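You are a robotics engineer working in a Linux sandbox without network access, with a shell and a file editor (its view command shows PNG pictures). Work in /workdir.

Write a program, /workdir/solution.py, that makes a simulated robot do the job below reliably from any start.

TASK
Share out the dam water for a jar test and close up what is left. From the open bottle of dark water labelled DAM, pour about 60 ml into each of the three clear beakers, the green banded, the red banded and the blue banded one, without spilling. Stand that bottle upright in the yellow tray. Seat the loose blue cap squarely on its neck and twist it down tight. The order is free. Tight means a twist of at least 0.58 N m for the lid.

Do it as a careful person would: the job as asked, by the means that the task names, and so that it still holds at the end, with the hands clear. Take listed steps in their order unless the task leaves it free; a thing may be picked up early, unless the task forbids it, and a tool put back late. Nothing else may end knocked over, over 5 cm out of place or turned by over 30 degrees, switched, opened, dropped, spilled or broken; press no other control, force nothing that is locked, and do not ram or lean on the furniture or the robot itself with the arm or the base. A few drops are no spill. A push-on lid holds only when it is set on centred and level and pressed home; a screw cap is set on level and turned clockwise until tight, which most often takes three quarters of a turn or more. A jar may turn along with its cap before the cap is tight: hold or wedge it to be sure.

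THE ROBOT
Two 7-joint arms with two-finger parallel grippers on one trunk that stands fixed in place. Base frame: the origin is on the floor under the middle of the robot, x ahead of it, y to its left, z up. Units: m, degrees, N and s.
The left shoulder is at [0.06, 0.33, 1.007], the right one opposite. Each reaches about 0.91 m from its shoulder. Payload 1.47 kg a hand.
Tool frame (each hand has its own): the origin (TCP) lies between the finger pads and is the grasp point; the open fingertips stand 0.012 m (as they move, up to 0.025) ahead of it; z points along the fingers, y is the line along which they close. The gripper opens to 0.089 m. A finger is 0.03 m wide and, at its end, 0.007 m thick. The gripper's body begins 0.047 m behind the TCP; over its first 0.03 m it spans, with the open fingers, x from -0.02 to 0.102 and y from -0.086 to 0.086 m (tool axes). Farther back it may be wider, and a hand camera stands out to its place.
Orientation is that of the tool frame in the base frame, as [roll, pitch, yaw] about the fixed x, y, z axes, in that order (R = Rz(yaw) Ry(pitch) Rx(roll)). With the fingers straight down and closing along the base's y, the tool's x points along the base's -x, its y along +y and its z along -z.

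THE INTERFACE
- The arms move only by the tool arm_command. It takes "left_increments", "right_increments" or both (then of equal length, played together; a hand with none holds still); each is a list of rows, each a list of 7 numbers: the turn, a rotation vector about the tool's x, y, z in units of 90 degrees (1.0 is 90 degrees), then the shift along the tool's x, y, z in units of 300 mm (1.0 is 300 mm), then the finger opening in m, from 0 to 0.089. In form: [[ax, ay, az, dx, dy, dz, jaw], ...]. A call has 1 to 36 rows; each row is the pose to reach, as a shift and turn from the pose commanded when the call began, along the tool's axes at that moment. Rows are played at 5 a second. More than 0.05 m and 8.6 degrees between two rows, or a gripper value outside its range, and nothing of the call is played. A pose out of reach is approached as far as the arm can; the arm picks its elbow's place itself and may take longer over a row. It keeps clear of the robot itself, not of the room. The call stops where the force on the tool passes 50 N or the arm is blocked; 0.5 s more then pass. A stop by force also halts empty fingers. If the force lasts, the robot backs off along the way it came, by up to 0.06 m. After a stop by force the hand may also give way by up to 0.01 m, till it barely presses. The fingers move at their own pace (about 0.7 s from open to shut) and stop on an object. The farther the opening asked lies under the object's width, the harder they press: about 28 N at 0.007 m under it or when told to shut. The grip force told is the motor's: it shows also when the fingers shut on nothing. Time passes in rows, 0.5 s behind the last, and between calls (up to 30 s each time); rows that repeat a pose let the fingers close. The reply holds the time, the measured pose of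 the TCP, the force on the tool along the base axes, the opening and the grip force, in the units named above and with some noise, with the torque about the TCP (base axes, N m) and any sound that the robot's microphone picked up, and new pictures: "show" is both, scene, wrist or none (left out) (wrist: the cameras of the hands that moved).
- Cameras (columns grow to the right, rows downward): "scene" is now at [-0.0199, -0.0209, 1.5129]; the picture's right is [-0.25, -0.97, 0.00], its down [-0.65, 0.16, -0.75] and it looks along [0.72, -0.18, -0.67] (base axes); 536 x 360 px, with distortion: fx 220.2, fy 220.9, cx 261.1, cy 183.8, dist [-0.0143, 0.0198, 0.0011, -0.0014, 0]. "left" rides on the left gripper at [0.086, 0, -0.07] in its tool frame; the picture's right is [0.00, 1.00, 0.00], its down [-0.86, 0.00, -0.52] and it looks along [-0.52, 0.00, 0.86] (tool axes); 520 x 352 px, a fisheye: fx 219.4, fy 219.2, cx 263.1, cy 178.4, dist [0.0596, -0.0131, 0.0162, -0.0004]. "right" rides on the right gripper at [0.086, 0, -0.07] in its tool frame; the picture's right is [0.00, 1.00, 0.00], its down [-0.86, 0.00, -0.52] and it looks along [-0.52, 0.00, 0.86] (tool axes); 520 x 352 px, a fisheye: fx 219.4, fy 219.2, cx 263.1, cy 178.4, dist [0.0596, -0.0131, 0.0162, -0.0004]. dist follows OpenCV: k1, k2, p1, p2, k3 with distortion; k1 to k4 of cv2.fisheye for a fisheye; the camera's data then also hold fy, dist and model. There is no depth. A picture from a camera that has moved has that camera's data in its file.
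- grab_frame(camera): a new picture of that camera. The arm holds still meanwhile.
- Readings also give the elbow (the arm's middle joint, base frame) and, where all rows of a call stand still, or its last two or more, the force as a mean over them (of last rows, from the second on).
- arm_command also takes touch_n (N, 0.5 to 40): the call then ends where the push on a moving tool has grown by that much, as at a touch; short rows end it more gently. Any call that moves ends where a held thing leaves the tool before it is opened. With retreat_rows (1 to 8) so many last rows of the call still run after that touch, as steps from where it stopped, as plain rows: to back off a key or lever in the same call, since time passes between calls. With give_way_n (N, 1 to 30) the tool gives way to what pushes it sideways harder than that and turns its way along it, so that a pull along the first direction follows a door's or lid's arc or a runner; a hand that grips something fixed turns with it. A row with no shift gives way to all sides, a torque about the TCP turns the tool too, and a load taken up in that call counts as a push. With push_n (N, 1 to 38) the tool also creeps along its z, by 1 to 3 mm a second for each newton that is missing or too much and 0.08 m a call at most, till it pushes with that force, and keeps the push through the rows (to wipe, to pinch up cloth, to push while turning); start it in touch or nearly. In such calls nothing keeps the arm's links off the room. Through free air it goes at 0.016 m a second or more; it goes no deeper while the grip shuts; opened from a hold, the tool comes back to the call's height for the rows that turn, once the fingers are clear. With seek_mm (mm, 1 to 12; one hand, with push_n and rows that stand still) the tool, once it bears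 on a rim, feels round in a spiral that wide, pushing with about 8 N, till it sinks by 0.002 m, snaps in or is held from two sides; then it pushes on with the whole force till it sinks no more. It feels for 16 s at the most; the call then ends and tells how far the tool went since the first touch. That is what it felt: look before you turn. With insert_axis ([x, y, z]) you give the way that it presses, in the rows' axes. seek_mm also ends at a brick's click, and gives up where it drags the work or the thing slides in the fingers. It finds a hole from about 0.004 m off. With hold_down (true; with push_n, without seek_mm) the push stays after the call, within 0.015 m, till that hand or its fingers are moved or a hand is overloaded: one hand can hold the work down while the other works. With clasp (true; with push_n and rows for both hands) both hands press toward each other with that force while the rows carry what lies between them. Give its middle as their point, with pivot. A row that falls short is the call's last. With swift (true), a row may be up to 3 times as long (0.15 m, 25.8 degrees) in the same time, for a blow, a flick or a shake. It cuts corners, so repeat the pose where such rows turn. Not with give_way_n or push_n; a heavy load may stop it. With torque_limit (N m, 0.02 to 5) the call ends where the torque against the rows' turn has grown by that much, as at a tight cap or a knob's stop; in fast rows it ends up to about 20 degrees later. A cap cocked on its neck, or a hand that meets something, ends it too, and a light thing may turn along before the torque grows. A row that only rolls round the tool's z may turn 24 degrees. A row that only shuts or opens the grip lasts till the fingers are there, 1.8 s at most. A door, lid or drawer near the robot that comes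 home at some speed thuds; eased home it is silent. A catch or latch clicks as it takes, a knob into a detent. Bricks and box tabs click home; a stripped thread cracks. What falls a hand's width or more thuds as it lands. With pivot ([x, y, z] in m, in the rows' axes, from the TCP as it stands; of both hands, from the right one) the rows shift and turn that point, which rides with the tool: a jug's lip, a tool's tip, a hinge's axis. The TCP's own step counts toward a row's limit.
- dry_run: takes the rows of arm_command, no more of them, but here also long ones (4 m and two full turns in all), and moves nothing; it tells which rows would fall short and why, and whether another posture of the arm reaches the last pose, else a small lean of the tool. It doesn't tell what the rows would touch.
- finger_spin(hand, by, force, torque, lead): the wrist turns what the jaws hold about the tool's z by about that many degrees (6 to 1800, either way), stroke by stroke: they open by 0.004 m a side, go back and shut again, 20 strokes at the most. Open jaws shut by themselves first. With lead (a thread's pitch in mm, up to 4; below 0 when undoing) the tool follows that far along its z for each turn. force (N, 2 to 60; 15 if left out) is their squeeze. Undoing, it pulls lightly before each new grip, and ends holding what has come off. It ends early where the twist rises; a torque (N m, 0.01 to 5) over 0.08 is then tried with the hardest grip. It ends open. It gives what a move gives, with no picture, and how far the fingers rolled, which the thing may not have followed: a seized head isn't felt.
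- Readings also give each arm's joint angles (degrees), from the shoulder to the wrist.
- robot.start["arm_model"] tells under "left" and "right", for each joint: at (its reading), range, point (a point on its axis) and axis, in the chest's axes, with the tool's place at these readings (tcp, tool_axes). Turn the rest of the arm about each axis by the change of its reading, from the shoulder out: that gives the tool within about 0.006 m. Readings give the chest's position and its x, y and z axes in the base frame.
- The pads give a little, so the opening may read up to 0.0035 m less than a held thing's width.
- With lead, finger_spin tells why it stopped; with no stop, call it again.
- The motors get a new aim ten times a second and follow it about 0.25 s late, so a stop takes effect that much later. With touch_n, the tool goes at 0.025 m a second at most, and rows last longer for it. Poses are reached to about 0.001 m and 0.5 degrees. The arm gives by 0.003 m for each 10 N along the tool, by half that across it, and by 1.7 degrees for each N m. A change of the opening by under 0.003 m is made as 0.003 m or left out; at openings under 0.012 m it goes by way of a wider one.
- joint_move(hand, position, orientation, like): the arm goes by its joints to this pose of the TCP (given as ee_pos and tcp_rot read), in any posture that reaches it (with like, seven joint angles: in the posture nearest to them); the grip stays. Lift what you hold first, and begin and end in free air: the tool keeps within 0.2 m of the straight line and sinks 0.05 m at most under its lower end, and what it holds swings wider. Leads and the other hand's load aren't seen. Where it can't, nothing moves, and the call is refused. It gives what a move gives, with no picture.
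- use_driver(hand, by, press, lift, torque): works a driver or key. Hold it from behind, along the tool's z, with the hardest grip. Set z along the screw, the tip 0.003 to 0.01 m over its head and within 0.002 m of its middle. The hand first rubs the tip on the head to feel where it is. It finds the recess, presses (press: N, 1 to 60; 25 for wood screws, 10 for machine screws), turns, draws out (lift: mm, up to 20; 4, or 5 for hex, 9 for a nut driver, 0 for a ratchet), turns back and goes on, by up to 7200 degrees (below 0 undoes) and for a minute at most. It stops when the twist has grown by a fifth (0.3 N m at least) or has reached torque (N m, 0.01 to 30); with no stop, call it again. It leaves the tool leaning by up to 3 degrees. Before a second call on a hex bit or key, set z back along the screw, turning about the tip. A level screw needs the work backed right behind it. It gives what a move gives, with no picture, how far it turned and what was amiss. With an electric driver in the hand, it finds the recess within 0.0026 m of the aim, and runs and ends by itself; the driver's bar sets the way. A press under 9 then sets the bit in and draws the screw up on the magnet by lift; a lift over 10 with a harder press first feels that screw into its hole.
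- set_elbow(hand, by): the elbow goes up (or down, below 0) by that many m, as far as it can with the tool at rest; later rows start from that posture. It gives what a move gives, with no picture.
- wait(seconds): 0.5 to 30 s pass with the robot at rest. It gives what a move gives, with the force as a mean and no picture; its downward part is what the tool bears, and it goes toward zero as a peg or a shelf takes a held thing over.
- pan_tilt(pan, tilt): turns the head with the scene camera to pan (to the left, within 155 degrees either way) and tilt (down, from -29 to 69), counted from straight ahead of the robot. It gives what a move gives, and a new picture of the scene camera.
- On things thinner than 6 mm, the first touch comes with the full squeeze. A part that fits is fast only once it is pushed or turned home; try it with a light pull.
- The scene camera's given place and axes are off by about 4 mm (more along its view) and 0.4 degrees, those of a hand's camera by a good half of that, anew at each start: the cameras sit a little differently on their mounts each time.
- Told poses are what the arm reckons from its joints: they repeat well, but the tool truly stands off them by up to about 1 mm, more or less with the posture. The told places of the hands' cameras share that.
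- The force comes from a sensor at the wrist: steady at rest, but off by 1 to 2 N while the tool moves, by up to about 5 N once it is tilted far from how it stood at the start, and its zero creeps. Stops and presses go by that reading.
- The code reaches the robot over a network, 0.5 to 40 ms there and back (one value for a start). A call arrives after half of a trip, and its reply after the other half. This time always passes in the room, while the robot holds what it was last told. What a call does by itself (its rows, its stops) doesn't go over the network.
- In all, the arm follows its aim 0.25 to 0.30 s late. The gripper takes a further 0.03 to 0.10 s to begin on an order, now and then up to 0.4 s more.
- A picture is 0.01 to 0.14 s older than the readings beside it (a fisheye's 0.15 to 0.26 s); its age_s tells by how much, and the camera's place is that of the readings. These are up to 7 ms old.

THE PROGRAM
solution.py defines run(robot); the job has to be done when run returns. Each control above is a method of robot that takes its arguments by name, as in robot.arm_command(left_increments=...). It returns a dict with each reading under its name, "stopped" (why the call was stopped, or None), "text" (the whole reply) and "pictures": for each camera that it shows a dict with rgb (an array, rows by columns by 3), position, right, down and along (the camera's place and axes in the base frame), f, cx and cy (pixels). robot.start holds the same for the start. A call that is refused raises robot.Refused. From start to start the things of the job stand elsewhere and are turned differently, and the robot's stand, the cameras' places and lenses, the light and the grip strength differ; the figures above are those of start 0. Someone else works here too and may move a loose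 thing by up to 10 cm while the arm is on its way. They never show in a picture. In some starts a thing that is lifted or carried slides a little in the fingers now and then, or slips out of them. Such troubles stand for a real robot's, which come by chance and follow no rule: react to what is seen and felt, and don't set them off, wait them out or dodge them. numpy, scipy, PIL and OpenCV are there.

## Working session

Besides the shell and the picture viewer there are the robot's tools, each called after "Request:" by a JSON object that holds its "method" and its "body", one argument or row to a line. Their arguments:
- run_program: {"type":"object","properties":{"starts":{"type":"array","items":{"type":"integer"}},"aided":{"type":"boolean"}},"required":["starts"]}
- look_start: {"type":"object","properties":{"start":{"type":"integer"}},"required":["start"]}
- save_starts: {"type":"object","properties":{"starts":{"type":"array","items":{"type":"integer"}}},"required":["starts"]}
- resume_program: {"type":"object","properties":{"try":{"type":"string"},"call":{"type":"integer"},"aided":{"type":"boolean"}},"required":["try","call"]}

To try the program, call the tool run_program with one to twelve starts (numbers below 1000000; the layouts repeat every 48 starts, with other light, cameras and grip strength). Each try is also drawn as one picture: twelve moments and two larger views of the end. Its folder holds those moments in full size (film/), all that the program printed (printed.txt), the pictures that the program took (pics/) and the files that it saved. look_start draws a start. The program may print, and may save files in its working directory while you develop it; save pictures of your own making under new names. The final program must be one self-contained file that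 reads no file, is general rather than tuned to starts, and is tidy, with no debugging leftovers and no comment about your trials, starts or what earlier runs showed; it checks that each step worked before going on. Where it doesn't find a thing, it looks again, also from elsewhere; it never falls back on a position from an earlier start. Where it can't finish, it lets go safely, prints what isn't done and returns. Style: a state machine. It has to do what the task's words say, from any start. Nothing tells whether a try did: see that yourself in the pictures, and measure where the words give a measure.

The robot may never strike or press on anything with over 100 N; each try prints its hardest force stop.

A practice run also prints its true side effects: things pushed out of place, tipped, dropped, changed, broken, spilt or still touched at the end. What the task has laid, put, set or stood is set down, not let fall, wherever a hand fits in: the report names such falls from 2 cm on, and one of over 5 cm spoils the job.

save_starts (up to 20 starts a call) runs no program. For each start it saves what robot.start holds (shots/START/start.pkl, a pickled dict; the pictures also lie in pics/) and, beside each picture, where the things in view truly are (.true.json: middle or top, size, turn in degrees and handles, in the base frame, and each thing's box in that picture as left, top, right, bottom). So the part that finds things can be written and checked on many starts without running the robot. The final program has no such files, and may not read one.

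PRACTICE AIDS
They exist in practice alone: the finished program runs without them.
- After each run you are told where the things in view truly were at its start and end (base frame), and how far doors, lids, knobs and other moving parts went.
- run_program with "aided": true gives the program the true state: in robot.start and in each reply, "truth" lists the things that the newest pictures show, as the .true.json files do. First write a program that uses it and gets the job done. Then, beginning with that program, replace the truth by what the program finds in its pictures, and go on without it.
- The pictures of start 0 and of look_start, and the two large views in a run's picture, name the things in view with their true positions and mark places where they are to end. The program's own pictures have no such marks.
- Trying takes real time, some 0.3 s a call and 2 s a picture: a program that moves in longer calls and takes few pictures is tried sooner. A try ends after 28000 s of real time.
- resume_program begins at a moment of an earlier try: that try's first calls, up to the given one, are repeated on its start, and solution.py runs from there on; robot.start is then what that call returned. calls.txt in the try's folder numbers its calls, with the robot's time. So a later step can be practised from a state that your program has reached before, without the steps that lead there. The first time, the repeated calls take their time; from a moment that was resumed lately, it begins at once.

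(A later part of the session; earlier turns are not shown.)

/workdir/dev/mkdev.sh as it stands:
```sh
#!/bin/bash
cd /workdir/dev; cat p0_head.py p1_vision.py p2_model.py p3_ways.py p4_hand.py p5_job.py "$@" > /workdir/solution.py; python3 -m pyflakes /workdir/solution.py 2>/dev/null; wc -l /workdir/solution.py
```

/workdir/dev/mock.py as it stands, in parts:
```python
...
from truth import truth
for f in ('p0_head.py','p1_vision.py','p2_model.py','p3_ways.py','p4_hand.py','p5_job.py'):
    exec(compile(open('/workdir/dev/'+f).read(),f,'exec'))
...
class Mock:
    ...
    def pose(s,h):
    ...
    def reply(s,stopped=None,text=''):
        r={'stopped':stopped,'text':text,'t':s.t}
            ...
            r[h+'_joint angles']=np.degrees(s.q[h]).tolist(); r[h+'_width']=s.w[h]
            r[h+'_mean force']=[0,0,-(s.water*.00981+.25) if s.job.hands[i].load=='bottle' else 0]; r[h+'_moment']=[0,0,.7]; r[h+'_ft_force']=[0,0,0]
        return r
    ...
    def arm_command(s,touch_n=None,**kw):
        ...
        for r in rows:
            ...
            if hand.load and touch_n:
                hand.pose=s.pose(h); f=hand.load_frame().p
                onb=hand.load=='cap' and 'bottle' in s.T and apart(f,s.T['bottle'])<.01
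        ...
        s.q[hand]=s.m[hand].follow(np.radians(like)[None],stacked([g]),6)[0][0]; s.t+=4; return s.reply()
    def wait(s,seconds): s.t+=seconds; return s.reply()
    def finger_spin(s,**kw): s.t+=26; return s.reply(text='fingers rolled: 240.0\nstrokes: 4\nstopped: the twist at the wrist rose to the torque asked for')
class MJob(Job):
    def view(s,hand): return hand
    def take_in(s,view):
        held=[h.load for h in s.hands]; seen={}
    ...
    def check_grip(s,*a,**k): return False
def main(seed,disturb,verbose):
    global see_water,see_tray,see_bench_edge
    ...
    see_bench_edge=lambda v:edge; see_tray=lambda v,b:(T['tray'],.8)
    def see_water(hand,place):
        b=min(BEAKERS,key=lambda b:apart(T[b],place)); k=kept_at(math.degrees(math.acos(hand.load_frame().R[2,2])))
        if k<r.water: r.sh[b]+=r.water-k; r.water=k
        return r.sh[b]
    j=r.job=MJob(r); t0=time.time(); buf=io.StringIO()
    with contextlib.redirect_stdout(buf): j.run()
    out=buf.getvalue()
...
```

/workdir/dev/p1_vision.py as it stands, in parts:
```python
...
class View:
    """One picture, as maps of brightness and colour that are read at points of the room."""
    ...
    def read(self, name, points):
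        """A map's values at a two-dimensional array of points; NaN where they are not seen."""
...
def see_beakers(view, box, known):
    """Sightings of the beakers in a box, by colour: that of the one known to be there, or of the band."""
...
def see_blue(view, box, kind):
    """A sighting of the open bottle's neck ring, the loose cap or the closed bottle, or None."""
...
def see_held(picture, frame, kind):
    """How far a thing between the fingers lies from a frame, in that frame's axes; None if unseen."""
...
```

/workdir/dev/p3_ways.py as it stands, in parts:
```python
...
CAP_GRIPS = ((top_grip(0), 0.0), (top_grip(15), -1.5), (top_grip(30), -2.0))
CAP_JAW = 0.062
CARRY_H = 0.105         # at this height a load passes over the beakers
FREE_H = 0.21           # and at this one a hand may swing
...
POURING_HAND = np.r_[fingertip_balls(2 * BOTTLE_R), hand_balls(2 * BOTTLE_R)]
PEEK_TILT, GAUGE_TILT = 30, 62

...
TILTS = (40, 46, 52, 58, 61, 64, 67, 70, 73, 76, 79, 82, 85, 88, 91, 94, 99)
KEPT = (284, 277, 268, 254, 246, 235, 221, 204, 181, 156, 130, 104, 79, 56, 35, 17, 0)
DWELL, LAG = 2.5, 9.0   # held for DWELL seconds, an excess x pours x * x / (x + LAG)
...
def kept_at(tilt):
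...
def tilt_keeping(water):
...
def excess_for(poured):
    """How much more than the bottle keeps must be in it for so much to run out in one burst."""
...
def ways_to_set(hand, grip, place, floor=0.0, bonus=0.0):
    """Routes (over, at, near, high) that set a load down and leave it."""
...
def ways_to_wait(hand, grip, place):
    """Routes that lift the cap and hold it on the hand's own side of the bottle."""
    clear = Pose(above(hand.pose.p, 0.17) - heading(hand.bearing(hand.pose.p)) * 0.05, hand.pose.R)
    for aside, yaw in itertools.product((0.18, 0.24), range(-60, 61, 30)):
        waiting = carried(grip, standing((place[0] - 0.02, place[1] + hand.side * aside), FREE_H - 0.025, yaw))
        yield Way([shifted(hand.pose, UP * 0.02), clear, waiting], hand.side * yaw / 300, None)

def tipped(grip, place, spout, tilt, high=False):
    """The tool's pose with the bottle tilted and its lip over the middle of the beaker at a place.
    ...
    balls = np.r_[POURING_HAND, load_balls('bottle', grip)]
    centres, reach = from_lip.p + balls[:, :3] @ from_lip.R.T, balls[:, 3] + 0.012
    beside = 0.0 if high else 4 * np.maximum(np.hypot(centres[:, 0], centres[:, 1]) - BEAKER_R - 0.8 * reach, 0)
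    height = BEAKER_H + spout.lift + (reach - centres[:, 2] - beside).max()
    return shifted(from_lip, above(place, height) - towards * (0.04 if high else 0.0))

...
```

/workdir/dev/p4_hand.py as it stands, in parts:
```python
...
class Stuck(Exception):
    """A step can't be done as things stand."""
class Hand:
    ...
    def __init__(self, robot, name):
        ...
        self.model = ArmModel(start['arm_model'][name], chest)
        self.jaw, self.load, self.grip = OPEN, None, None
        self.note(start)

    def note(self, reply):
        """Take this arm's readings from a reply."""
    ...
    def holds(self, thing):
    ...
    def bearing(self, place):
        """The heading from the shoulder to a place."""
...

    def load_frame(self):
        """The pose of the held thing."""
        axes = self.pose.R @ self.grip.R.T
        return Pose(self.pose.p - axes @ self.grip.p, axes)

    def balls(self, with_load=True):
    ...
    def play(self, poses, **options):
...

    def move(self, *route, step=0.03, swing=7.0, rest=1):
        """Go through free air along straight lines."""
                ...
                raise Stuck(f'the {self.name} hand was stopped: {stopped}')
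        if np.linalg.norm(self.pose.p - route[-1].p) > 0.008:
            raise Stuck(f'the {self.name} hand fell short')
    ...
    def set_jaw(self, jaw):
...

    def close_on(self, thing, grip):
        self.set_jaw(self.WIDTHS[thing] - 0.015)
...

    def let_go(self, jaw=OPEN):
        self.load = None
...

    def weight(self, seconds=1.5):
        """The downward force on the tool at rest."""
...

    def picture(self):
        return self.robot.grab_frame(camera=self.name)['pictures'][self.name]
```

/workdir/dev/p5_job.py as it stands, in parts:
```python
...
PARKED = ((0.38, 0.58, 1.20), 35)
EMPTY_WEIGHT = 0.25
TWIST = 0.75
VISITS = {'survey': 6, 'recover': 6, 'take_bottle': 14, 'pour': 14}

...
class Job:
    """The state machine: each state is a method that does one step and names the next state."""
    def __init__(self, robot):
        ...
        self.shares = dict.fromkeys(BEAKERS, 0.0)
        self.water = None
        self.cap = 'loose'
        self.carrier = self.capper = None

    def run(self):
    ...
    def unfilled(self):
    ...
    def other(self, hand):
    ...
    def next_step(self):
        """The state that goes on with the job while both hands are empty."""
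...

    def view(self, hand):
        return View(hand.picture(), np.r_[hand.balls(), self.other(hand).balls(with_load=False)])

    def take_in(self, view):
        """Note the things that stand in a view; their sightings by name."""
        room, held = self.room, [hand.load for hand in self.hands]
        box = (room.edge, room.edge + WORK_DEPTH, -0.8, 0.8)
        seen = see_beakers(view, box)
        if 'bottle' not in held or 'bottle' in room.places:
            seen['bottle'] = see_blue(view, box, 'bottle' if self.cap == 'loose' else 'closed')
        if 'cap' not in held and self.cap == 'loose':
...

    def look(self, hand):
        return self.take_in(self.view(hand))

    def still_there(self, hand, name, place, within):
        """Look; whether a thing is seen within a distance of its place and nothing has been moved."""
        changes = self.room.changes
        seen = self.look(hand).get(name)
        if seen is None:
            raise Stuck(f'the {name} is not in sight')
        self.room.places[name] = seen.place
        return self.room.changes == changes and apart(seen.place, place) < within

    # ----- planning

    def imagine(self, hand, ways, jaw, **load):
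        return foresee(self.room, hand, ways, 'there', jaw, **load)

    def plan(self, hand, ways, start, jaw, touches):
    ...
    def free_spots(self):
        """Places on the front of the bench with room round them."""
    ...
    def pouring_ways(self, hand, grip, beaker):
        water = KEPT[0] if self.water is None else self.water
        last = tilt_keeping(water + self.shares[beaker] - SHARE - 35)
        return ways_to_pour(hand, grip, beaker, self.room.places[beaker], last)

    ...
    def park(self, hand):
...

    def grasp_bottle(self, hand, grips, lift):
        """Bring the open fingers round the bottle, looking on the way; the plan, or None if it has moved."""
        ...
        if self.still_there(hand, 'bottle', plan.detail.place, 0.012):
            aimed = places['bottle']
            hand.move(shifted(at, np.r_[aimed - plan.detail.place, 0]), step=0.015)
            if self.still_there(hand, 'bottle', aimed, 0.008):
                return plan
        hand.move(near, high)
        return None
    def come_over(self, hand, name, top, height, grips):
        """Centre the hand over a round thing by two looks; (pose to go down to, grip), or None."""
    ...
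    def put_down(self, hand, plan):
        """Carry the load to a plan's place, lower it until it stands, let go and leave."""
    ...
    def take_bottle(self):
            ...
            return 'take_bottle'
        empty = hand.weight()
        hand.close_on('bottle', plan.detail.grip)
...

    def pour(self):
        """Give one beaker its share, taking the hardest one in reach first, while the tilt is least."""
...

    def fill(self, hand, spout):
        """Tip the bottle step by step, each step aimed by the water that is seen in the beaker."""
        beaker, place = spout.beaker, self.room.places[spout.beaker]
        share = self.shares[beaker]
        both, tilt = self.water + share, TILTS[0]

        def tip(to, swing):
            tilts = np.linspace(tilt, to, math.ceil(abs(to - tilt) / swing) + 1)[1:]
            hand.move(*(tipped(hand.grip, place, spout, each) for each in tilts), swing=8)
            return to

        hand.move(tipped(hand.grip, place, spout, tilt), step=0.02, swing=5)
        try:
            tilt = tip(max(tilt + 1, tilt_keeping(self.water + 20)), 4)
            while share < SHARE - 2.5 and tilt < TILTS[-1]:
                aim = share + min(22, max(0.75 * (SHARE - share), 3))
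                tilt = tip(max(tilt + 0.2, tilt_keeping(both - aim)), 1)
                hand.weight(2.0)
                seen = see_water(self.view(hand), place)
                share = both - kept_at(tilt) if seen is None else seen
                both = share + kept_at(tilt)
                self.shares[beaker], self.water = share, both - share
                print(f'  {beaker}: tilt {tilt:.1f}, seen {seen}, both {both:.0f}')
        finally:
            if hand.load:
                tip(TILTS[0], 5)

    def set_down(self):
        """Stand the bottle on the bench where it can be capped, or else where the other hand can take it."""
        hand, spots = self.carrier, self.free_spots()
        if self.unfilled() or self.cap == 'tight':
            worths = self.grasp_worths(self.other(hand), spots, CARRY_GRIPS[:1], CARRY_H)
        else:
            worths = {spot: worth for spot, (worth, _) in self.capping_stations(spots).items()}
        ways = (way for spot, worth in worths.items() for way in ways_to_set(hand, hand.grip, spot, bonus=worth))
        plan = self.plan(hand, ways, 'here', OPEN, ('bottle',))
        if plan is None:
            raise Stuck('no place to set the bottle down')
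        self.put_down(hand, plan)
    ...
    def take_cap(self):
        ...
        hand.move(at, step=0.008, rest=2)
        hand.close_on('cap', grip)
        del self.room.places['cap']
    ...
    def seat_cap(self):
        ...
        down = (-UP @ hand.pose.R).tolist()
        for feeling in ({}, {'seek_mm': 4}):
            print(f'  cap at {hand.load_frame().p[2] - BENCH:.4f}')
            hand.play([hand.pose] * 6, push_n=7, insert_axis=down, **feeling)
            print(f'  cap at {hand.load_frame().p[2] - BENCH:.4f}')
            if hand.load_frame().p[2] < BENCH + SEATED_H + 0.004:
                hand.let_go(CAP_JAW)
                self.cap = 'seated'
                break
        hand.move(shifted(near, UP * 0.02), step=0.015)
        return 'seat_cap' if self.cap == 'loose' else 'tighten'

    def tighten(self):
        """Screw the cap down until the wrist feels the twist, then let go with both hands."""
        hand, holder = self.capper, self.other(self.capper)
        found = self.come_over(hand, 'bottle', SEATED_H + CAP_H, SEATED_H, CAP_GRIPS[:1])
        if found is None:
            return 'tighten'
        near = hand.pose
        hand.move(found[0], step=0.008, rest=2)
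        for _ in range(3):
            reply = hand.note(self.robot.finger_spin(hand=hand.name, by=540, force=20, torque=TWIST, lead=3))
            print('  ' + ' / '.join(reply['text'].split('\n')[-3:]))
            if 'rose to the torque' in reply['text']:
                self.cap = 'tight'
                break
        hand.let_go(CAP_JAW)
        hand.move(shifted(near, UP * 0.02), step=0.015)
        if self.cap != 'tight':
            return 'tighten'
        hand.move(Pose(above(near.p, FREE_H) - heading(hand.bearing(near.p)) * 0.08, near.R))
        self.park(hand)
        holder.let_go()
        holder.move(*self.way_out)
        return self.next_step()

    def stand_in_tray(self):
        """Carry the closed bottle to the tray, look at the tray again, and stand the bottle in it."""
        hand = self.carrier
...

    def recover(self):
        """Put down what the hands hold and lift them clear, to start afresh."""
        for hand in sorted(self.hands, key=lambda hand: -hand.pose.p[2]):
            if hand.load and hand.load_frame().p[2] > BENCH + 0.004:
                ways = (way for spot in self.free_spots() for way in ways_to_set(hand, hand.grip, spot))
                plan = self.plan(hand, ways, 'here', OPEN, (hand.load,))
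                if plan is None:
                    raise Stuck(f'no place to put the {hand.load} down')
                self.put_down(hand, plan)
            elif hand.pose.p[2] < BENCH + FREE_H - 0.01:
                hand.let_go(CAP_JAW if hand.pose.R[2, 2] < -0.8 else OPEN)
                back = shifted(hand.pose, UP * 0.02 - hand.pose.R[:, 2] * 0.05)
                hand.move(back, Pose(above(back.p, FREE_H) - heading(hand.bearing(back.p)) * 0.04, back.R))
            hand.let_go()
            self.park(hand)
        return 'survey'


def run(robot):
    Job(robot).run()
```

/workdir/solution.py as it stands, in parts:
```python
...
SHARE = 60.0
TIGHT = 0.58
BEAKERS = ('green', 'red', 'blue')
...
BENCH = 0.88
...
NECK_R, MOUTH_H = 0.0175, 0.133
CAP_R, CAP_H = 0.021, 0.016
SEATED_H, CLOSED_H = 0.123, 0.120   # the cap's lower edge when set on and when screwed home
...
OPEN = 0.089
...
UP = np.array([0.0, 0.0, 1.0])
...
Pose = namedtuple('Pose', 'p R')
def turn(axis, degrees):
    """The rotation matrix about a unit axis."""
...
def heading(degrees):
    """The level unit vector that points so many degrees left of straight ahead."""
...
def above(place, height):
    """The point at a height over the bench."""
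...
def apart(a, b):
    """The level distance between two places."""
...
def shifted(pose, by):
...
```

```bash
cd /workdir/dev && python3 - <<'PY'
def sub(f,a,b):
    s=open(f).read(); assert s.count(a)==1,(f,a,s.count(a)); open(f,'w').write(s.replace(a,b))
def block(f,a,b,new):
    s=open(f).read(); i=s.index(a); j=s.index(b,i+1) if b else len(s); open(f,'w').write(s[:i]+new+s[j:])
f='p4_hand.py'
sub(f,"self.jaw, self.load, self.grip = OPEN, None, None\n","self.jaw, self.load, self.grip = OPEN, None, None\n        self.drum, self.drum_offset = None, None\n")
block(f,"    def close_on(","    def let_go(",'''    def close_on(self, thing, grip, drum=None):
        """Grip a thing; with the name of its blue drum, also note where the camera sees that."""
        self.set_jaw(self.WIDTHS[thing] - 0.015)
        if not self.holds(thing):
            raise Stuck(f'the {self.name} hand has not got the {thing}')
        self.load, self.grip, self.drum = thing, grip, drum
        if drum:
            self.drum_offset = self.see_drum(self.picture())

    def see_drum(self, picture):
        offset = see_held(picture, self.load_frame(), self.drum)
        if offset is None:
            raise Stuck(f'the {self.load} is not seen between the fingers')
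        return offset

    def has_slid(self, picture):
        """Whether the load has slid in the fingers; the grip is brought up to date."""
        slide = self.see_drum(picture) - self.drum_offset
        print(f'  {self.load} slide', np.round(slide * 1000, 1))
        if np.linalg.norm(slide) < 0.0015:
            return False
        self.grip = shifted(self.grip, -slide * (1, 0, 1))
        return True

    def twists_by(self, torque):
        """Whether what is between the fingers withstands a clockwise torque without turning far."""
        jaw = self.jaw
        self.set_jaw(0.02)
        start, twist = self.pose, 0.0
        rest = np.array(self.play([start] * 3)[f'{self.name}_moment'])
        for _ in range(10):
            reply = self.play([Pose(self.pose.p, self.pose.R @ turn(UP, 0.7))] * 3)
            twist = (rest - reply[f'{self.name}_moment']) @ start.R[:, 2]
            print(f'  twist {twist:.2f}')
            if twist > torque:
                break
        self.set_jaw(jaw)
        return twist > torque

''')
block(f,"    def weight(","    def picture(",'''    def wait(self, seconds):
        self.note(self.robot.wait(seconds=seconds))

''')
f='p5_job.py'
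sub(f,"EMPTY_WEIGHT = 0.25\nTWIST = 0.75\n","BURST = 40.0\nTWIST = 0.72\nLEAST_THREAD = 100      # a cap that binds after fewer degrees is cocked\n")
sub(f,"""        self.water = None
        self.cap = 'loose'
        self.carrier = self.capper = None
""","""        self.water, self.gauged = KEPT[1], False    # until some of it is gauged, the most there can be
        self.cap, self.turned = 'loose', 0.0
        self.carrier = self.capper = self.way_out = None
""")
block(f,"    def view(self, hand):","    def take_in(",'''    def view(self, hand):
        return View(hand.picture(), hand.balls())

    def drum(self):
        return 'bottle' if self.cap == 'loose' else 'closed'

''')
sub(f,"see_beakers(view, box)","see_beakers(view, box, room.places)")
sub(f,"see_blue(view, box, 'bottle' if self.cap == 'loose' else 'closed')","see_blue(view, box, self.drum())")
block(f,"    def look(self, hand):","    # ----- planning",'''    def look(self, hand):
        """Take a hand's picture in; a slide of its load counts as a change of the room."""
        view = self.view(hand)
        if hand.load and hand.drum and hand.has_slid(view.pic):
            self.room.changes += 1
        return self.take_in(view)

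    def still_there(self, hand, name, place, within):
        """Look; whether a thing is seen within a distance of its place and nothing has been moved."""
        changes = self.room.changes
        seen = self.look(hand).get(name)
        if seen is None:
            raise Stuck(f'the {name} is not in sight')
        self.room.places[name] = seen.place
        return self.room.changes == changes and apart(seen.place, place) < within

''')
sub(f,"""        water = KEPT[0] if self.water is None else self.water
        last = tilt_keeping(water + self.shares[beaker] - SHARE - 35)
""","""        last = tilt_keeping(self.water + self.shares[beaker] - SHARE - (25 if self.gauged else 85))
""")
sub(f,"""            aimed = places['bottle']
            hand.move(shifted(at, np.r_[aimed - plan.detail.place, 0]), step=0.015)
            if self.still_there(hand, 'bottle', aimed, 0.008):
                return plan
""","""            hand.move(shifted(at, np.r_[places['bottle'] - plan.detail.place, 0]), step=0.015)
            offset = see_held(hand.picture(), hand.frame_for(plan.detail.grip), self.drum())
            print('  offset', offset)
            if offset is not None and np.linalg.norm(offset) < 0.016:
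                return plan
""")
sub('p4_hand.py','''    def load_frame(self):
        """The pose of the held thing."""
        axes = self.pose.R @ self.grip.R.T
        return Pose(self.pose.p - axes @ self.grip.p, axes)
''','''    def frame_for(self, grip):
        """The pose of a thing that the hand has in a grip."""
        axes = self.pose.R @ grip.R.T
        return Pose(self.pose.p - axes @ grip.p, axes)

    def load_height(self):
        """How high over the bench the held thing's foot is."""
        return self.frame_for(self.grip).p[2] - BENCH
''')
sub('p4_hand.py',"self.load_frame(), self.drum","self.frame_for(self.grip), self.drum")
block(f,"        empty = hand.weight()","    def pour(self)",'''        hand.close_on('bottle', plan.detail.grip, self.drum())
        del self.room.places['bottle']
        hand.move(shifted(hand.pose, UP * CARRY_H), step=0.015)
        self.look(hand)
        return 'pour' if self.unfilled() else 'stand_in_tray' if self.cap == 'tight' else 'set_down'

''')
block(f,"    def fill(self, hand, spout):","    def set_down(self)",'''    def fill(self, hand, spout):
        """Pour in bursts; after each the bottle is tipped back and the water in the beaker is read."""
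        beaker, place = spout.beaker, self.room.places[spout.beaker]
        tilt = TILTS[0]

        def tip(to, swing):
            nonlocal tilt
            tilts = np.linspace(tilt, to, max(1, math.ceil(abs(to - tilt) / swing)) + 1)[1:]
            hand.move(*(tipped(hand.grip, place, spout, each) for each in tilts), swing=8)
            tilt = to

        hand.move(tipped(hand.grip, place, spout, tilt), step=0.02, swing=5)
        try:
            for _ in range(8):
                before = self.shares[beaker]
                wanted = min(SHARE - before, BURST)
                if wanted < 4:
                    break
                steepest = tilt_keeping(self.water - excess_for(wanted))
                tip(max(tilt, tilt_keeping(self.water + 10)), 4)
                tip(steepest, 1.2)
                hand.wait(DWELL)
                tip(min(steepest - 10, GAUGE_TILT), 4)
                hand.wait(1.5)
                view = self.view(hand)
                hand.has_slid(view.pic)
                seen = see_water(view, place)
                print(f'  {beaker}: steepest {steepest:.1f}, expected {before + wanted:.1f}, seen {seen}')
                if seen is not None and not self.gauged:
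                    wanted = max(seen - before, 0)
                    self.gauged = wanted > 25
                self.shares[beaker] += wanted
                self.water = kept_at(steepest) + excess_for(wanted) - wanted
        finally:
            if hand.load:
                tip(TILTS[0], 5)

''')
sub(f,"hand.close_on('cap', grip)","hand.close_on('cap', grip, 'cap')")
block(f,"        for feeling in ({}, {'seek_mm': 4}):","    def stand_in_tray(self)",'''        for feeling in ({}, {'seek_mm': 4}):
            print(f'  cap at {hand.load_height():.4f}')
            hand.play([hand.pose] * 6, push_n=7, insert_axis=down, **feeling)
            print(f'  cap at {hand.load_height():.4f}')
            if hand.load_height() < SEATED_H + 0.004:
                hand.let_go(CAP_JAW)
                self.cap, self.turned = 'seated', 0.0
                break
        hand.move(shifted(near, UP * 0.02), step=0.015)
        return 'seat_cap' if self.cap == 'loose' else 'tighten'

    def tighten(self):
        """Screw the cap down until the wrist feels the twist, then let go with both hands."""
        hand, holder = self.capper, self.other(self.capper)
        found = self.come_over(hand, 'bottle', SEATED_H + CAP_H, SEATED_H, CAP_GRIPS[:1])
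        if found is None:
            return 'tighten'
        near = hand.pose
        hand.move(found[0], step=0.008, rest=2)
        for _ in range(3):
            reply = hand.note(self.robot.finger_spin(hand=hand.name, by=540, force=20, torque=TWIST, lead=3))
            print('  ' + ' / '.join(reply['text'].split('\\n')[-3:]), [key for key in reply if 'left' not in key and 'right' not in key])
            if 'rose to the torque' in reply['text'] and hand.twists_by(TIGHT + 0.06):
                self.cap = 'tight'
                break
        hand.let_go(CAP_JAW)
        hand.move(shifted(near, UP * 0.02), step=0.015)
        if self.cap != 'tight':
            return 'tighten'
        self.back_off(hand)
        self.park(hand)
        holder.let_go()
        holder.move(*self.way_out)
        return self.next_step()

''')
block(f,"    def recover(self):","def run(robot)",'''    def recover(self):
        """Lift the hands clear and put down what they carry, to start afresh."""
        for hand in sorted(self.hands, key=lambda hand: -hand.pose.p[2]):
            if hand.load and hand.load_height() < 0.004:
                hand.let_go(CAP_JAW if hand.load == 'cap' else OPEN)
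            if hand.load != 'bottle':
                self.back_off(hand)
        for hand in sorted(self.hands, key=lambda hand: hand.load is not None):
            if hand.load:
                ways = (way for spot in self.free_spots() for way in ways_to_set(hand, hand.grip, spot))
                plan = self.plan(hand, ways, 'here', OPEN, (hand.load,))
                if plan is None:
                    raise Stuck(f'no place to put the {hand.load} down')
                self.put_down(hand, plan)
            hand.let_go()
            self.park(hand)
        return 'survey'


''')
sub(f,'''    def grasp_bottle(self''','''    def back_off(self, hand):
        """Draw a low hand back along its fingers, then up and towards its own side."""
        if hand.load is None and hand.jaw < CAP_JAW:
            hand.set_jaw(CAP_JAW if hand.pose.R[2, 2] < -0.8 else OPEN)
        if hand.pose.p[2] < BENCH + FREE_H + 0.03:
            back = shifted(hand.pose, UP * 0.02 - hand.pose.R[:, 2] * 0.05)
            clear = Pose(above(back.p, max(FREE_H, back.p[2] - BENCH)), back.R)
            away = shifted(clear, (hand.model.points[0] - clear.p) * (0.15, 0.3, 0))
            hand.move(back, clear, away)

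    def grasp_bottle(self''')
sub('p3_ways.py',"PEEK_TILT, GAUGE_TILT = 30, 62","PEEK_TILT, GAUGE_TILT = 30, 74")
sub('p3_ways.py',"""    centres, reach = from_lip.p + balls[:, :3] @ from_lip.R.T, balls[:, 3] + 0.012
""","""    from_lip = shifted(from_lip, -towards * (0.04 if high else 0.008))
    centres, reach = from_lip.p + balls[:, :3] @ from_lip.R.T, balls[:, 3] + 0.012
""")
sub('p3_ways.py',"above(place, height) - towards * (0.04 if high else 0.0))","above(place, height))")
# mock
f='mock.py'
sub(f,"f=hand.load_frame().p","f=hand.frame_for(hand.grip).p")
sub(f,"r[h+'_moment']=[0,0,.7]","r[h+'_moment']=[0,0,s.t]")
sub(f,"    def view(s,hand): return hand\n","    def view(s,hand): hand.pic=None; return hand\n")
sub(f,"""    def see_water(hand,place):
        b=min(BEAKERS,key=lambda b:apart(T[b],place)); k=kept_at(math.degrees(math.acos(hand.load_frame().R[2,2])))
        if k<r.water: r.sh[b]+=r.water-k; r.water=k
        return r.sh[b]
""","""    def see_water(hand,place): return r.sh[min(BEAKERS,key=lambda b:apart(T[b],place))]
""")
sub(f,"    def wait(s,seconds): s.t+=seconds; return s.reply()\n","""    def grab_frame(s,camera): return {'pictures':{camera:None}}
    def wait(s,seconds):
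        s.t+=seconds; hand=s.job.carrier
        if hand and hand.load=='bottle':
            F=hand.frame_for(hand.grip); x=s.water-kept_at(math.degrees(math.acos(min(1,F.R[2,2])))); b=min(BEAKERS,key=lambda b:apart(s.T[b],F.p+F.R[:,2]*MOUTH_H))
            if x>0: p=x*x/(x+LAG); s.sh[b]+=p; s.water-=p
        return s.reply()
""")
sub(f,"def main(seed","def see_held(*a): return np.zeros(3)\ndef main(seed")
PY
python3 /tmp/t1.py | head -4; python3 mock.py -v 3 | grep -v slide
```

```text
45 [146, 132, 86, 79, 52, 48, 44, 39, 34, 25, 17] eye [-0.0159  0.0198  0.1966] 29 0.0202
60 [146, 131, 98, 80, 52, 48, 44, 39, 34, 25, 17] eye [-0.0236  0.0209  0.19  ] 29 0.0202
75 [146, 131, 98, 79, 52, 48, 44, 39, 34, 25, 17] eye [-0.0306  0.0189  0.1825] 4 0.0182
90 [146, 132, 97, 90, 85, 74, 59, 42, 34, 25, 19] eye [-0.0357  0.0147  0.2072] 9 0.0125
{'bottle': [0.645, 0.16], 'green': [0.8, -0.107], 'red': [0.689, -0.47], 'blue': [0.801, -0.303], 'tray': [0.74, 0.401, -109.0], 'cap': [0.68, 0.032]}
survey
take_bottle
   plan right ('bottle',) -1.52 (array([0.837, 0.069]), 22)
  offset [0. 0. 0.]
pour
   plan right ('green',) -0.47 ('green', -13, 60, 0.0)
   plan right ('red',) -1.51 ('red', -73, 60, 0.0)
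   plan right ('blue',) -1.55 ('blue', -28, 60, 0.0)
  blue: steepest 65.2, expected 40.0, seen 18.91129848570686
  blue: steepest 72.0, expected 58.9, seen 58.91129848569718
pour
   plan right ('green',) -1.52 ('green', -13, 60, 0.0)
   plan right ('red',) -0.82 ('red', -13, 60, 0.0)
  green: steepest 76.9, expected 40.0, seen 39.999999999992475
  green: steepest 79.1, expected 60.0, seen 59.99999999998485
pour
   plan right ('red',) -0.93 ('red', -58, 60, 0.0)
  red: steepest 83.9, expected 40.0, seen 40.00000000000489
  red: steepest 86.3, expected 60.0, seen 59.99999999999894
pour
set_down
   plan right ('bottle',) -2.79 (array([0.645, 0.16 ]), 22)
take_cap
   plan left ('cap',) -1.16 (array([0.68 , 0.032]), 90)
   plan left ('cap',) None 
  no way to carry the cap
recover
  the left hand fell short
recover
survey
take_cap
   plan left ('cap',) -1.16 (array([0.68 , 0.032]), 90)
   plan left ('cap',) None 
  no way to carry the cap
recover
  the left hand fell short
recover
survey
take_cap
   plan left ('cap',) -1.16 (array([0.68 , 0.032]), 90)
   plan left ('cap',) None 
  no way to carry the cap
recover
  the left hand fell short
recover
survey
take_cap
   plan left ('cap',) -1.16 (array([0.68 , 0.032]), 90)
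   plan left ('cap',) None 
  no way to carry the cap
Not done: the cap is not tight; the bottle is not in the tray

3 Not done: the cap is not tight; the bott takes 1 rec 6 cap left sim 254 cpu 8 worst [(-2.8, 'bottle', 'right'), (-1.6, 'blue', 'right')]
```

```bash
cd /workdir/dev && python3 dbg.py 3 2>&1 | tail -12
```

```text
17 (np.float64(0.0055), 'bottle', 8, 9) None
17 (np.float64(0.0055), 'bottle', 8, 9) None
17 (np.float64(0.0055), 'bottle', 8, 9) None
19 (np.float64(0.0067), 'bottle', 8, 10) None
22 (np.float64(0.0063), 'bottle', 8, 10) None
19 (np.float64(0.0034), 'bottle', 8, 9) None
19 (np.float64(0.0034), 'bottle', 8, 9) None
19 (np.float64(0.0034), 'bottle', 8, 9) None
19 (np.float64(0.0034), 'bottle', 8, 9) None
22 (np.float64(0.0039), 'bottle', 8, 10) None
```

```bash
cd /workdir/dev && cat > ed.py <<'PY'
def sub(f,a,b):
    s=open(f).read(); assert s.count(a)==1,(f,a,s.count(a)); open(f,'w').write(s.replace(a,b))
def block(f,a,b,new):
    s=open(f).read(); i=s.index(a); j=s.index(b,i+1) if b else len(s); open(f,'w').write(s[:i]+new+s[j:])
PY
python3 - <<'PY'
from ed import *
sub('p4_hand.py',"def move(self, *route, step=0.03, swing=7.0, rest=1):","def move(self, *route, step=0.03, swing=7.0, rest=1, within=0.008):")
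sub('p4_hand.py',"route[-1].p) > 0.008:","route[-1].p) > within:")
sub('p5_job.py',"hand.move(back, clear, away)","hand.move(back, clear, away, within=0.1)")
sub('p3_ways.py',"""    clear = Pose(above(hand.pose.p, 0.17) - heading(hand.bearing(hand.pose.p)) * 0.05, hand.pose.R)
    for aside, yaw in itertools.product((0.18, 0.24), range(-60, 61, 30)):
""","""    for height, aside, yaw in itertools.product((0.16, 0.20), (0.18, 0.24), range(-60, 61, 30)):
        clear = Pose(above(hand.pose.p, height) - heading(hand.bearing(hand.pose.p)) * 0.05, hand.pose.R)
""")
PY
cat > tail_cal.py.new <<'PY'
PY
rm tail_cal.py.new
cat > tail_log.py <<'PY'


_see_water, _count = see_water, itertools.count()


def see_water(view, place):
    import pickle
    seen = _see_water(view, place)
    pickle.dump((view.pic, place, seen, JOB[0].carrier.balls()), open(f'gauge_{next(_count):02d}.pkl', 'wb'))
    return seen


JOB = []
_init = Job.__init__


def _new_init(self, robot):
    _init(self, robot)
    JOB.append(self)


Job.__init__ = _new_init
PY
python3 mock.py 3 1 2 5 6 7; ./mkdev.sh tail_log.py tail_cal.py; (python3 mock.py $(seq 0 47) > /tmp/mock_all.txt 2>&1 &)
```

```text
3 Done. takes 2 rec 0 cap left sim 260 cpu 7 worst [(-2.8, 'bottle', 'right'), (-1.6, 'blue', 'right')]
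1 Done. takes 2 rec 0 cap right sim 245 cpu 6 worst [(-2.5, 'red', 'right'), (-2.3, 'bottle', 'right')]
2 Done. takes 3 rec 0 cap left sim 281 cpu 9 worst [(-2.7, 'bottle', 'right'), (-2.6, 'green', 'left')]
5 Not done: the cap is not tight; the bott takes 1 rec 6 cap left sim 463 cpu 12 worst [(-3.0, 'bottle', 'left'), (-2.7, 'red', 'left')]
6 Done. takes 4 rec 0 cap right sim 293 cpu 9 worst [(-3.4, 'bottle', 'right'), (-2.8, 'bottle', 'left')]
7 Done. takes 2 rec 0 cap right sim 241 cpu 6 worst [(-3.7, 'bottle', 'right'), (-2.1, 'cap', 'right')]
1453 /workdir/solution.py
```

Request:
{"method": "run_program", "body": {
  "starts": [3,1,7],
  "aided": true
}}

```text
start 3: the program ran to its end; ended at 430 s after 252 calls; force stops 0; side effects: none; picture: runs/015_start3/film.png
truly, at the start (base frame, m): sample bottle middle [0.837, 0.069, 0.946], turned 40.0 degrees; green banded beaker middle [0.8, -0.107, 0.925], turned 156.0 degrees; red banded beaker middle [0.689, -0.47, 0.925], turned -174.0 degrees; blue banded beaker middle [0.801, -0.303, 0.925], turned -84.0 degrees; yellow fittings tray top [0.74, 0.401, 0.883], turned -109.0 degrees
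truly, at the end (base frame, m): sample bottle middle [0.653, 0.16, 0.946], turned 40.0 degrees; green banded beaker middle [0.8, -0.107, 0.925], turned 156.0 degrees; red banded beaker middle [0.689, -0.47, 0.925], turned -174.0 degrees; blue banded beaker middle [0.801, -0.303, 0.925], turned -84.0 degrees; yellow fittings tray top [0.74, 0.401, 0.883], turned -109.0 degrees; sample vial middle [0.95, -0.225, 0.922], turned -90.0 degrees; ball valve handle middle [0.93, -0.38, 0.94], turned to -0.0 degrees (shut 0.0, open 90.0); sample vial middle [0.95, -0.16, 0.922], turned -90.0 degrees; ball valve middle [0.93, -0.38, 0.902], turned -80.0 degrees; sample vial middle [0.95, -0.095, 0.922], turned -90.0 degrees; sample vial middle [0.95, -0.03, 0.922], turned -90.0 degrees; lid middle [0.653, 0.16, 1.009], turned 160.0 degrees; thread tape middle [0.92, -0.5, 0.888], turned 139.0 degrees
truly, parts that move: turbidity meter power button slides from 0 (shut) to 3 (open) mm: -0 at the start, -0 to -0 on the way, -0 at the end; turbidity meter zero button slides from 0 (shut) to 3 (open) mm: -0 at the start, -0 to -0 on the way, -0 at the end; turbidity meter read button slides from 0 (shut) to 3 (open) mm: -0 at the start, -0 to -0 on the way, -0 at the end; ball valve handle turns from 0 (shut) to 90 (open) degrees: -0 at the start, -0 to -0 on the way, -0 at the end; elbows drawer slides from 0 (shut) to 368 (open) mm: 0 at the start, 0 to 0 on the way, 0 at the end; pump rollers turns from 0 (shut) to 360 (open) degrees: -0 at the start, -0 to -0 on the way, -0 at the end; dosing pump dose dial turns from 0 (shut) to 120 (open) degrees: -0 at the start, -0 to -0 on the way, -0 at the end
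survey
take_bottle
  offset [ 0.00521438  0.00021754 -0.00465922]
  the bottle has left the right hand
recover
survey
take_bottle
  offset [ 0.00666746 -0.00191328 -0.00410207]
  bottle slide [-0.3 -0.3  0.6]
pour
  bottle slide [ 0.2  0.1 -0.1]
  bottle slide [ 0.4  0.1 -0.4]
  blue: steepest 65.2, expected 40.0, seen 0.0
  bottle slide [ 0.4  0.  -0.4]
  blue: steepest 72.9, expected 40.0, seen 39.183805207446575
  bottle slide [ 0.5 -0.1 -0.4]
  blue: steepest 75.3, expected 60.0, seen 60.61024473760895
pour
  bottle slide [ 1.  -0.3  0.1]
  bottle slide [ 1.3 -0.1 -0.5]
  green: steepest 80.0, expected 40.0, seen 22.546310697794823
  bottle slide [ 1.3 -0.  -0.6]
  green: steepest 82.3, expected 60.0, seen 43.560095943820514
pour
  bottle slide [ 1.3  0.1 -0.1]
  bottle slide [ 1.4 -0.2 -0.2]
  red: steepest 87.3, expected 40.0, seen 23.81705248109959
  bottle slide [ 1.5 -0.2 -0.3]
  red: steepest 90.0, expected 60.0, seen 50.41520249130483
pour
set_down
take_cap
steady_bottle
  offset [ 9.07887529e-03  9.39786247e-05 -2.93628568e-03]
seat_cap
  cap slide [-0.5 -0.4 -0.3]
  cap slide [-0.2 -0.  -1.3]
  cap at 0.1334
  cap at 0.1332
  cap at 0.1332
  cap at 0.1237
tighten
  fingers rolled: 244.0 / strokes: 4 / stopped: the twist at the wrist rose to the torque asked for ['stopped', 'text', 't', 'chest position', 'chest axes', 'head pan, tilt', 'fingers rolled', 'strokes', 'truth', 'pictures']
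  twist 0.17
  twist 0.34
  twist 0.56
  twist 0.68
  the left hand fell short
recover
  the left hand fell short
recover
survey
take_bottle
  the bottle is not in sight
recover
survey
take_bottle
  the bottle is not in sight
recover
survey
take_bottle
  the bottle is not in sight
recover
survey
take_bottle
  the bottle is not in sight
Not done: the bottle is not in the tray
shares {'green': 60.0, 'red': 60.0, 'blue': 60.0}

start 1: the program ran to its end; ended at 404 s after 246 calls; force stops 0; side effects: none; picture: runs/015_start1/film.png
truly, at the start (base frame, m): sample bottle middle [0.663, -0.169, 0.946], turned 88.0 degrees; green banded beaker middle [0.756, -0.246, 0.925], turned 14.0 degrees; red banded beaker middle [0.775, -0.414, 0.925], turned 158.0 degrees; blue banded beaker middle [0.659, -0.46, 0.925], turned -142.0 degrees; yellow fittings tray top [0.695, 0.281, 0.883], turned -98.0 degrees; lid middle [0.63, -0.059, 0.888], turned 0.0 degrees; lid middle [0.9, 0.096, 1.008], turned -90.0 degrees; fittings tray middle [0.695, 0.281, 0.9], turned -98.0 degrees; lid middle [0.9, 0.201, 1.008], turned -90.0 degrees; pH four buffer bottle middle [0.9, 0.096, 0.946], turned -90.0 degrees
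truly, at the end (base frame, m): sample bottle middle [0.685, 0.285, 0.95], turned 164.0 degrees; green banded beaker middle [0.756, -0.246, 0.925], turned 14.0 degrees; red banded beaker middle [0.775, -0.414, 0.925], turned 158.0 degrees; blue banded beaker middle [0.659, -0.46, 0.925], turned -142.0 degrees; yellow fittings tray top [0.695, 0.281, 0.883], turned -98.0 degrees; thread tape middle [0.87, -0.5, 0.888], turned 139.0 degrees; ball valve handle middle [0.88, -0.38, 0.94], turned to -0.0 degrees (shut 0.0, open 90.0); ball valve middle [0.88, -0.38, 0.902], turned -80.0 degrees; elbows drawer middle [0.708, -0.587, 0.706], slid to 0.0 (shut 0.0, open 0.368)
truly, parts that move: ball valve handle turns from 0 (shut) to 90 (open) degrees: -0 at the start, -0 to -0 on the way, -0 at the end; turbidity meter read button slides from 0 (shut) to 3 (open) mm: -0 at the start, -0 to -0 on the way, -0 at the end; elbows drawer slides from 0 (shut) to 368 (open) mm: 0 at the start, 0 to 0 on the way, 0 at the end; pump rollers turns from 0 (shut) to 360 (open) degrees: -0 at the start, -0 to -0 on the way, -0 at the end; dosing pump dose dial turns from 0 (shut) to 120 (open) degrees: -0 at the start, -0 to -0 on the way, -0 at the end; turbidity meter power button slides from 0 (shut) to 3 (open) mm: -0 at the start, -0 to -0 on the way, -0 at the end; vials drawer slides from 0 (shut) to 368 (open) mm: 0 at the start, 0 to 0 on the way, 0 at the end; acidity meter read button slides from 0 (shut) to 3 (open) mm: -0 at the start, -0 to -0 on the way, -0 at the end
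survey
take_bottle
  offset [ 0.00127131 -0.00113806 -0.00137782]
  bottle slide [ 0.1 -0.1 -0.1]
pour
  bottle slide [-0.3  0.2 -0.1]
  bottle slide [-0.   0.3 -0.1]
  red: steepest 65.2, expected 40.0, seen 0.0
  bottle slide [ 0.1  0.3 -0.4]
  red: steepest 72.9, expected 40.0, seen 32.465421765426385
  bottle slide [ 0.1  0.6 -0.2]
  red: steepest 76.2, expected 60.0, seen 66.65997258225515
pour
  bottle slide [-2.9  0.3 -1.2]
pour
  bottle slide [0.4 0.7 0.3]
  bottle slide [0.5 0.4 0.5]
  blue: steepest 80.8, expected 40.0, seen 10.037625997340635
  bottle slide [0.6 0.4 0.1]
  blue: steepest 83.1, expected 60.0, seen 38.95039595520637
pour
  bottle slide [-0.   0.2  0.4]
  bottle slide [ 0.1  0.6 -0.3]
  green: steepest 88.3, expected 40.0, seen 18.351478249794752
  bottle slide [ 0.   0.5 -0.2]
  green: steepest 91.0, expected 60.0, seen 44.297238871446744
pour
set_down
take_cap
steady_bottle
  offset [ 2.00640580e-03 -3.24307950e-04  9.47664546e-05]
seat_cap
  cap slide [-0.6 -0.   4.3]
seat_cap
  cap slide [ 0.3 -0.3  5.5]
seat_cap
  cap slide [ 0.2 -0.1  0.4]
  cap slide [0.1 0.1 1.1]
  cap at 0.1227
  cap at 0.1227
tighten
  fingers rolled: 261.0 / strokes: 4 / stopped: the twist at the wrist rose to the torque asked for ['stopped', 'text', 't', 'chest position', 'chest axes', 'head pan, tilt', 'fingers rolled', 'strokes', 'truth', 'pictures']
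  twist 0.10
  twist 0.33
  twist 0.50
  twist 0.66
take_bottle
  offset [ 0.00129851 -0.00134343 -0.00082338]
  bottle slide [-0.3  0.1 -0.2]
stand_in_tray
  bottle slide [-0.3 -0.  -0.4]
  bottle slide [-0.9  0.   0.4]
withdraw
survey
withdraw
survey
withdraw
survey
withdraw
survey
withdraw
survey
recover
Done.
shares {'green': 60.0, 'red': 60.0, 'blue': 60.0}

start 7: the program ran to its end; ended at 261 s after 161 calls; force stops 0; side effects: none; picture: runs/015_start7/film.png
truly, at the start (base frame, m): sample bottle middle [0.761, -0.002, 0.946], turned -160.0 degrees; green banded beaker middle [0.843, -0.126, 0.925], turned 109.0 degrees; red banded beaker middle [0.759, -0.346, 0.925], turned -114.0 degrees; blue banded beaker middle [0.71, -0.204, 0.925], turned -39.0 degrees; yellow fittings tray top [0.739, 0.249, 0.883], turned -2.0 degrees
truly, at the end (base frame, m): sample bottle middle [0.646, -0.331, 0.946], turned -154.0 degrees; green banded beaker middle [0.843, -0.126, 0.925], turned 109.0 degrees; red banded beaker middle [0.759, -0.346, 0.925], turned -114.0 degrees; blue banded beaker middle [0.71, -0.204, 0.925], turned -39.0 degrees; yellow fittings tray top [0.739, 0.249, 0.883], turned -2.0 degrees; lid middle [0.646, -0.086, 0.888], turned -20.0 degrees; ball valve handle middle [0.93, -0.33, 0.94], turned to -0.0 degrees (shut 0.0, open 90.0); sample vial middle [0.95, -0.175, 0.922], turned -90.0 degrees; ball valve middle [0.93, -0.33, 0.902], turned -80.0 degrees; sample vial middle [0.95, -0.11, 0.922], turned -90.0 degrees
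truly, parts that move: turbidity meter zero button slides from 0 (shut) to 3 (open) mm: -0 at the start, -0 to -0 on the way, -0 at the end; turbidity meter read button slides from 0 (shut) to 3 (open) mm: -0 at the start, -0 to -0 on the way, -0 at the end; ball valve handle turns from 0 (shut) to 90 (open) degrees: -0 at the start, -0 to -0 on the way, -0 at the end; pump rollers turns from 0 (shut) to 360 (open) degrees: -0 at the start, -0 to -0 on the way, -0 at the end; dosing pump dose dial turns from 0 (shut) to 120 (open) degrees: -0 at the start, -0 to -0 on the way, -0 at the end; elbows drawer slides from 0 (shut) to 368 (open) mm: 0 at the start, 0 to 0 on the way, 0 at the end
survey
take_bottle
  offset [ 0.00065874 -0.00111195 -0.0003879 ]
  bottle slide [-0.4 -0.2  0.4]
pour
  bottle slide [0.2 0.3 0.5]
  bottle slide [-0.3 -0.2  0.6]
  green: steepest 65.2, expected 40.0, seen 0.0
  bottle slide [ 0.  -0.   0.2]
  green: steepest 72.9, expected 40.0, seen 36.17908236164957
  bottle slide [-0.1 -0.3  0.3]
  green: steepest 75.7, expected 60.0, seen 67.3636669329461
pour
  bottle slide [ 0.1 -0.   0.1]
  bottle slide [ 0.1  0.1 -0.3]
  blue: steepest 80.4, expected 40.0, seen 19.14612066450905
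  bottle slide [ 0.3 -0.2 -0.2]
  blue: steepest 82.6, expected 60.0, seen 42.09996176618701
pour
  bottle slide [-0.2 -0.2 -0.1]
  bottle slide [ 0.3 -0.1 -0.6]
  red: steepest 87.7, expected 40.0, seen 18.67174523046573
  bottle slide [ 0.4 -0.  -0.7]
  red: steepest 90.5, expected 60.0, seen 44.13101586307427
pour
set_down
take_cap
steady_bottle
  offset [ 0.00021088  0.00065973 -0.00070038]
seat_cap
  cap slide [-1.1  0.   0. ]
  cap slide [2.  0.5 2.9]
seat_cap
  cap slide [-2.3 -0.2 -1. ]
seat_cap
  cap slide [-0.8  0.1 -1.9]
seat_cap
  cap slide [0.7 0.2 1.8]
seat_cap
  cap slide [-0.2 -0.1 -2.2]
recover
Not done: the cap is not tight; the bottle is not in the tray
shares {'green': 60.0, 'red': 60.0, 'blue': 60.0}
```

```bash
cd /workdir/dev && python3 side.py ../runs/015_start{3,1,7}/side_*.pkl; ls ../runs/015_start1/pics/*.png | xargs -n1 basename | tr '\n' ' '; echo; ls ../runs/015_start7/pics/*.png | xargs -n1 basename | tr '\n' ' '; echo;  ls ../runs/015_start3/pics/*.png | xargs -n1 basename | tr '\n' ' '; cat /tmp/mock_all.txt | grep -v "Done. takes 2 rec 0" | cut -c1-150
```

```text
000_left.png 000_right.png 000_scene.png 004_right.png 005_left.png 009_right.png 013_right.png 015_right.png 017_right.png 020_right.png 026_right.png 035_right.png 042_right.png 050_right.png 057_right.png 063_right.png 072_right.png 079_right.png 086_right.png 095_right.png 102_right.png 112_right.png 115_right.png 120_right.png 122_right.png 127_right.png 132_left.png 135_left.png 137_left.png 142_right.png 146_right.png 150_right.png 153_right.png 163_right.png 165_right.png 186_right.png 191_right.png 193_right.png 195_right.png 197_right.png 198_right.png 201_right.png 207_right.png 210_right.png 213_right.png 214_left.png 217_left.png 219_right.png 220_left.png 223_right.png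 224_left.png 227_left.png 231_right.png 232_left.png 235_right.png 236_left.png 239_left.png 242_right.png 243_left.png 246_right.png 247_left.png 251_left.png 254_right.png 255_left.png 258_right.png 259_left.png 269_right.png 275_right.png 282_right.png 
000_left.png 000_right.png 000_scene.png 004_right.png 005_left.png 009_right.png 013_right.png 015_right.png 017_right.png 020_right.png 026_right.png 035_right.png 042_right.png 050_right.png 057_right.png 066_right.png 073_right.png 080_right.png 089_right.png 096_right.png 106_right.png 110_right.png 114_right.png 117_right.png 121_right.png 126_left.png 129_left.png 131_left.png 136_right.png 138_right.png 143_right.png 147_right.png 151_right.png 156_right.png 170_right.png 178_left.png 184_right.png 191_left.png 
000_left.png 000_right.png 000_scene.png 004_right.png 005_left.png 009_right.png 013_right.png 015_right.png 017_right.png 030_right.png 031_left.png 035_right.png 039_right.png 041_right.png 043_right.png 046_right.png 052_right.png 061_right.png 068_right.png 076_right.png 083_right.png 092_right.png 099_right.png 105_right.png 114_right.png 121_right.png 132_right.png 136_left.png 140_left.png 142_left.png 147_left.png 152_right.png 155_right.png 157_right.png 162_left.png 164_left.png 175_left.png 177_left.png 203_right.png 204_left.png 208_left.png 211_left.png 219_right.png 220_left.png 224_right.png 225_left.png 228_left.png 231_left.png 240_right.png 241_left.png 244_right.png 245_left.png 248_left.png 251_left.png 260_right.png 261_left.png 264_right.png 265_left.png 269_left.png 272_left.png 277_left.png 284_right.png 290_right.png 2 Done. takes 3 rec 0 cap left sim 281 cpu 9 worst [(-2.7, 'bottle', 'right'), (-2.6, 'green', 'left')]
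5 Not done: the cap is not tight; the bott takes 1 rec 6 cap left sim 463 cpu 15 worst [(-3.0, 'bottle', 'left'), (-2.7, 'red', 'left')]
6 Done. takes 4 rec 0 cap right sim 293 cpu 9 worst [(-3.4, 'bottle', 'right'), (-2.8, 'bottle', 'left')]
11 Done. takes 3 rec 0 cap right sim 275 cpu 8 worst [(-3.6, 'bottle', 'right'), (-2.4, 'cap', 'right')]
13 Not done: the cap is not tight; the bott takes 6 rec 6 cap None sim 307 cpu 8 worst [(-2.3, 'bottle', 'left'), (-1.8, 'bottle', 'left')]
18 Not done: the cap is not tight; the bott takes 1 rec 6 cap right sim 307 cpu 8 worst [(-2.4, 'bottle', 'right'), (-2.1, 'green', 'right')]
22 Not done: the red beaker has 0 ml; the c takes 1 rec 6 cap None sim 85 cpu 5 worst [(-2.4, 'green', 'left'), (-2.1, 'bottle', 'left')]
24 Done. takes 3 rec 0 cap left sim 276 cpu 9 worst [(-3.7, 'bottle', 'right'), (-2.7, 'bottle', 'left')]
27 Done. takes 3 rec 0 cap right sim 267 cpu 8 worst [(-2.5, 'bottle', 'right'), (-2.3, 'bottle', 'left')]
33 Done. takes 3 rec 0 cap left sim 282 cpu 8 worst [(-2.3, 'bottle', 'right'), (-1.6, 'blue', 'left')]
34 Not done: the bottle is not in the tray takes 6 rec 1 cap right sim 304 cpu 15 worst [(-2.6, 'bottle', 'right'), (-1.6, 'blue', 'right')]
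39 Not done: the cap is not tight; the bott takes 1 rec 6 cap right sim 313 cpu 7 worst [(-8.4, 'bottle', 'right'), (-3.9, 'cap', 'right')]
41 Not done: the green beaker has 0 ml; the takes 6 rec 7 cap None sim 111 cpu 2 worst []
43 Not done: the cap is not tight; the bott takes 6 rec 6 cap None sim 310 cpu 9 worst [(-3.1, 'bottle', 'right'), (-2.5, 'bottle', 'right')]
47 Done. takes 3 rec 0 cap left sim 277 cpu 8 worst [(-2.5, 'bottle', 'right'), (-2.1, 'blue', 'left')]
```

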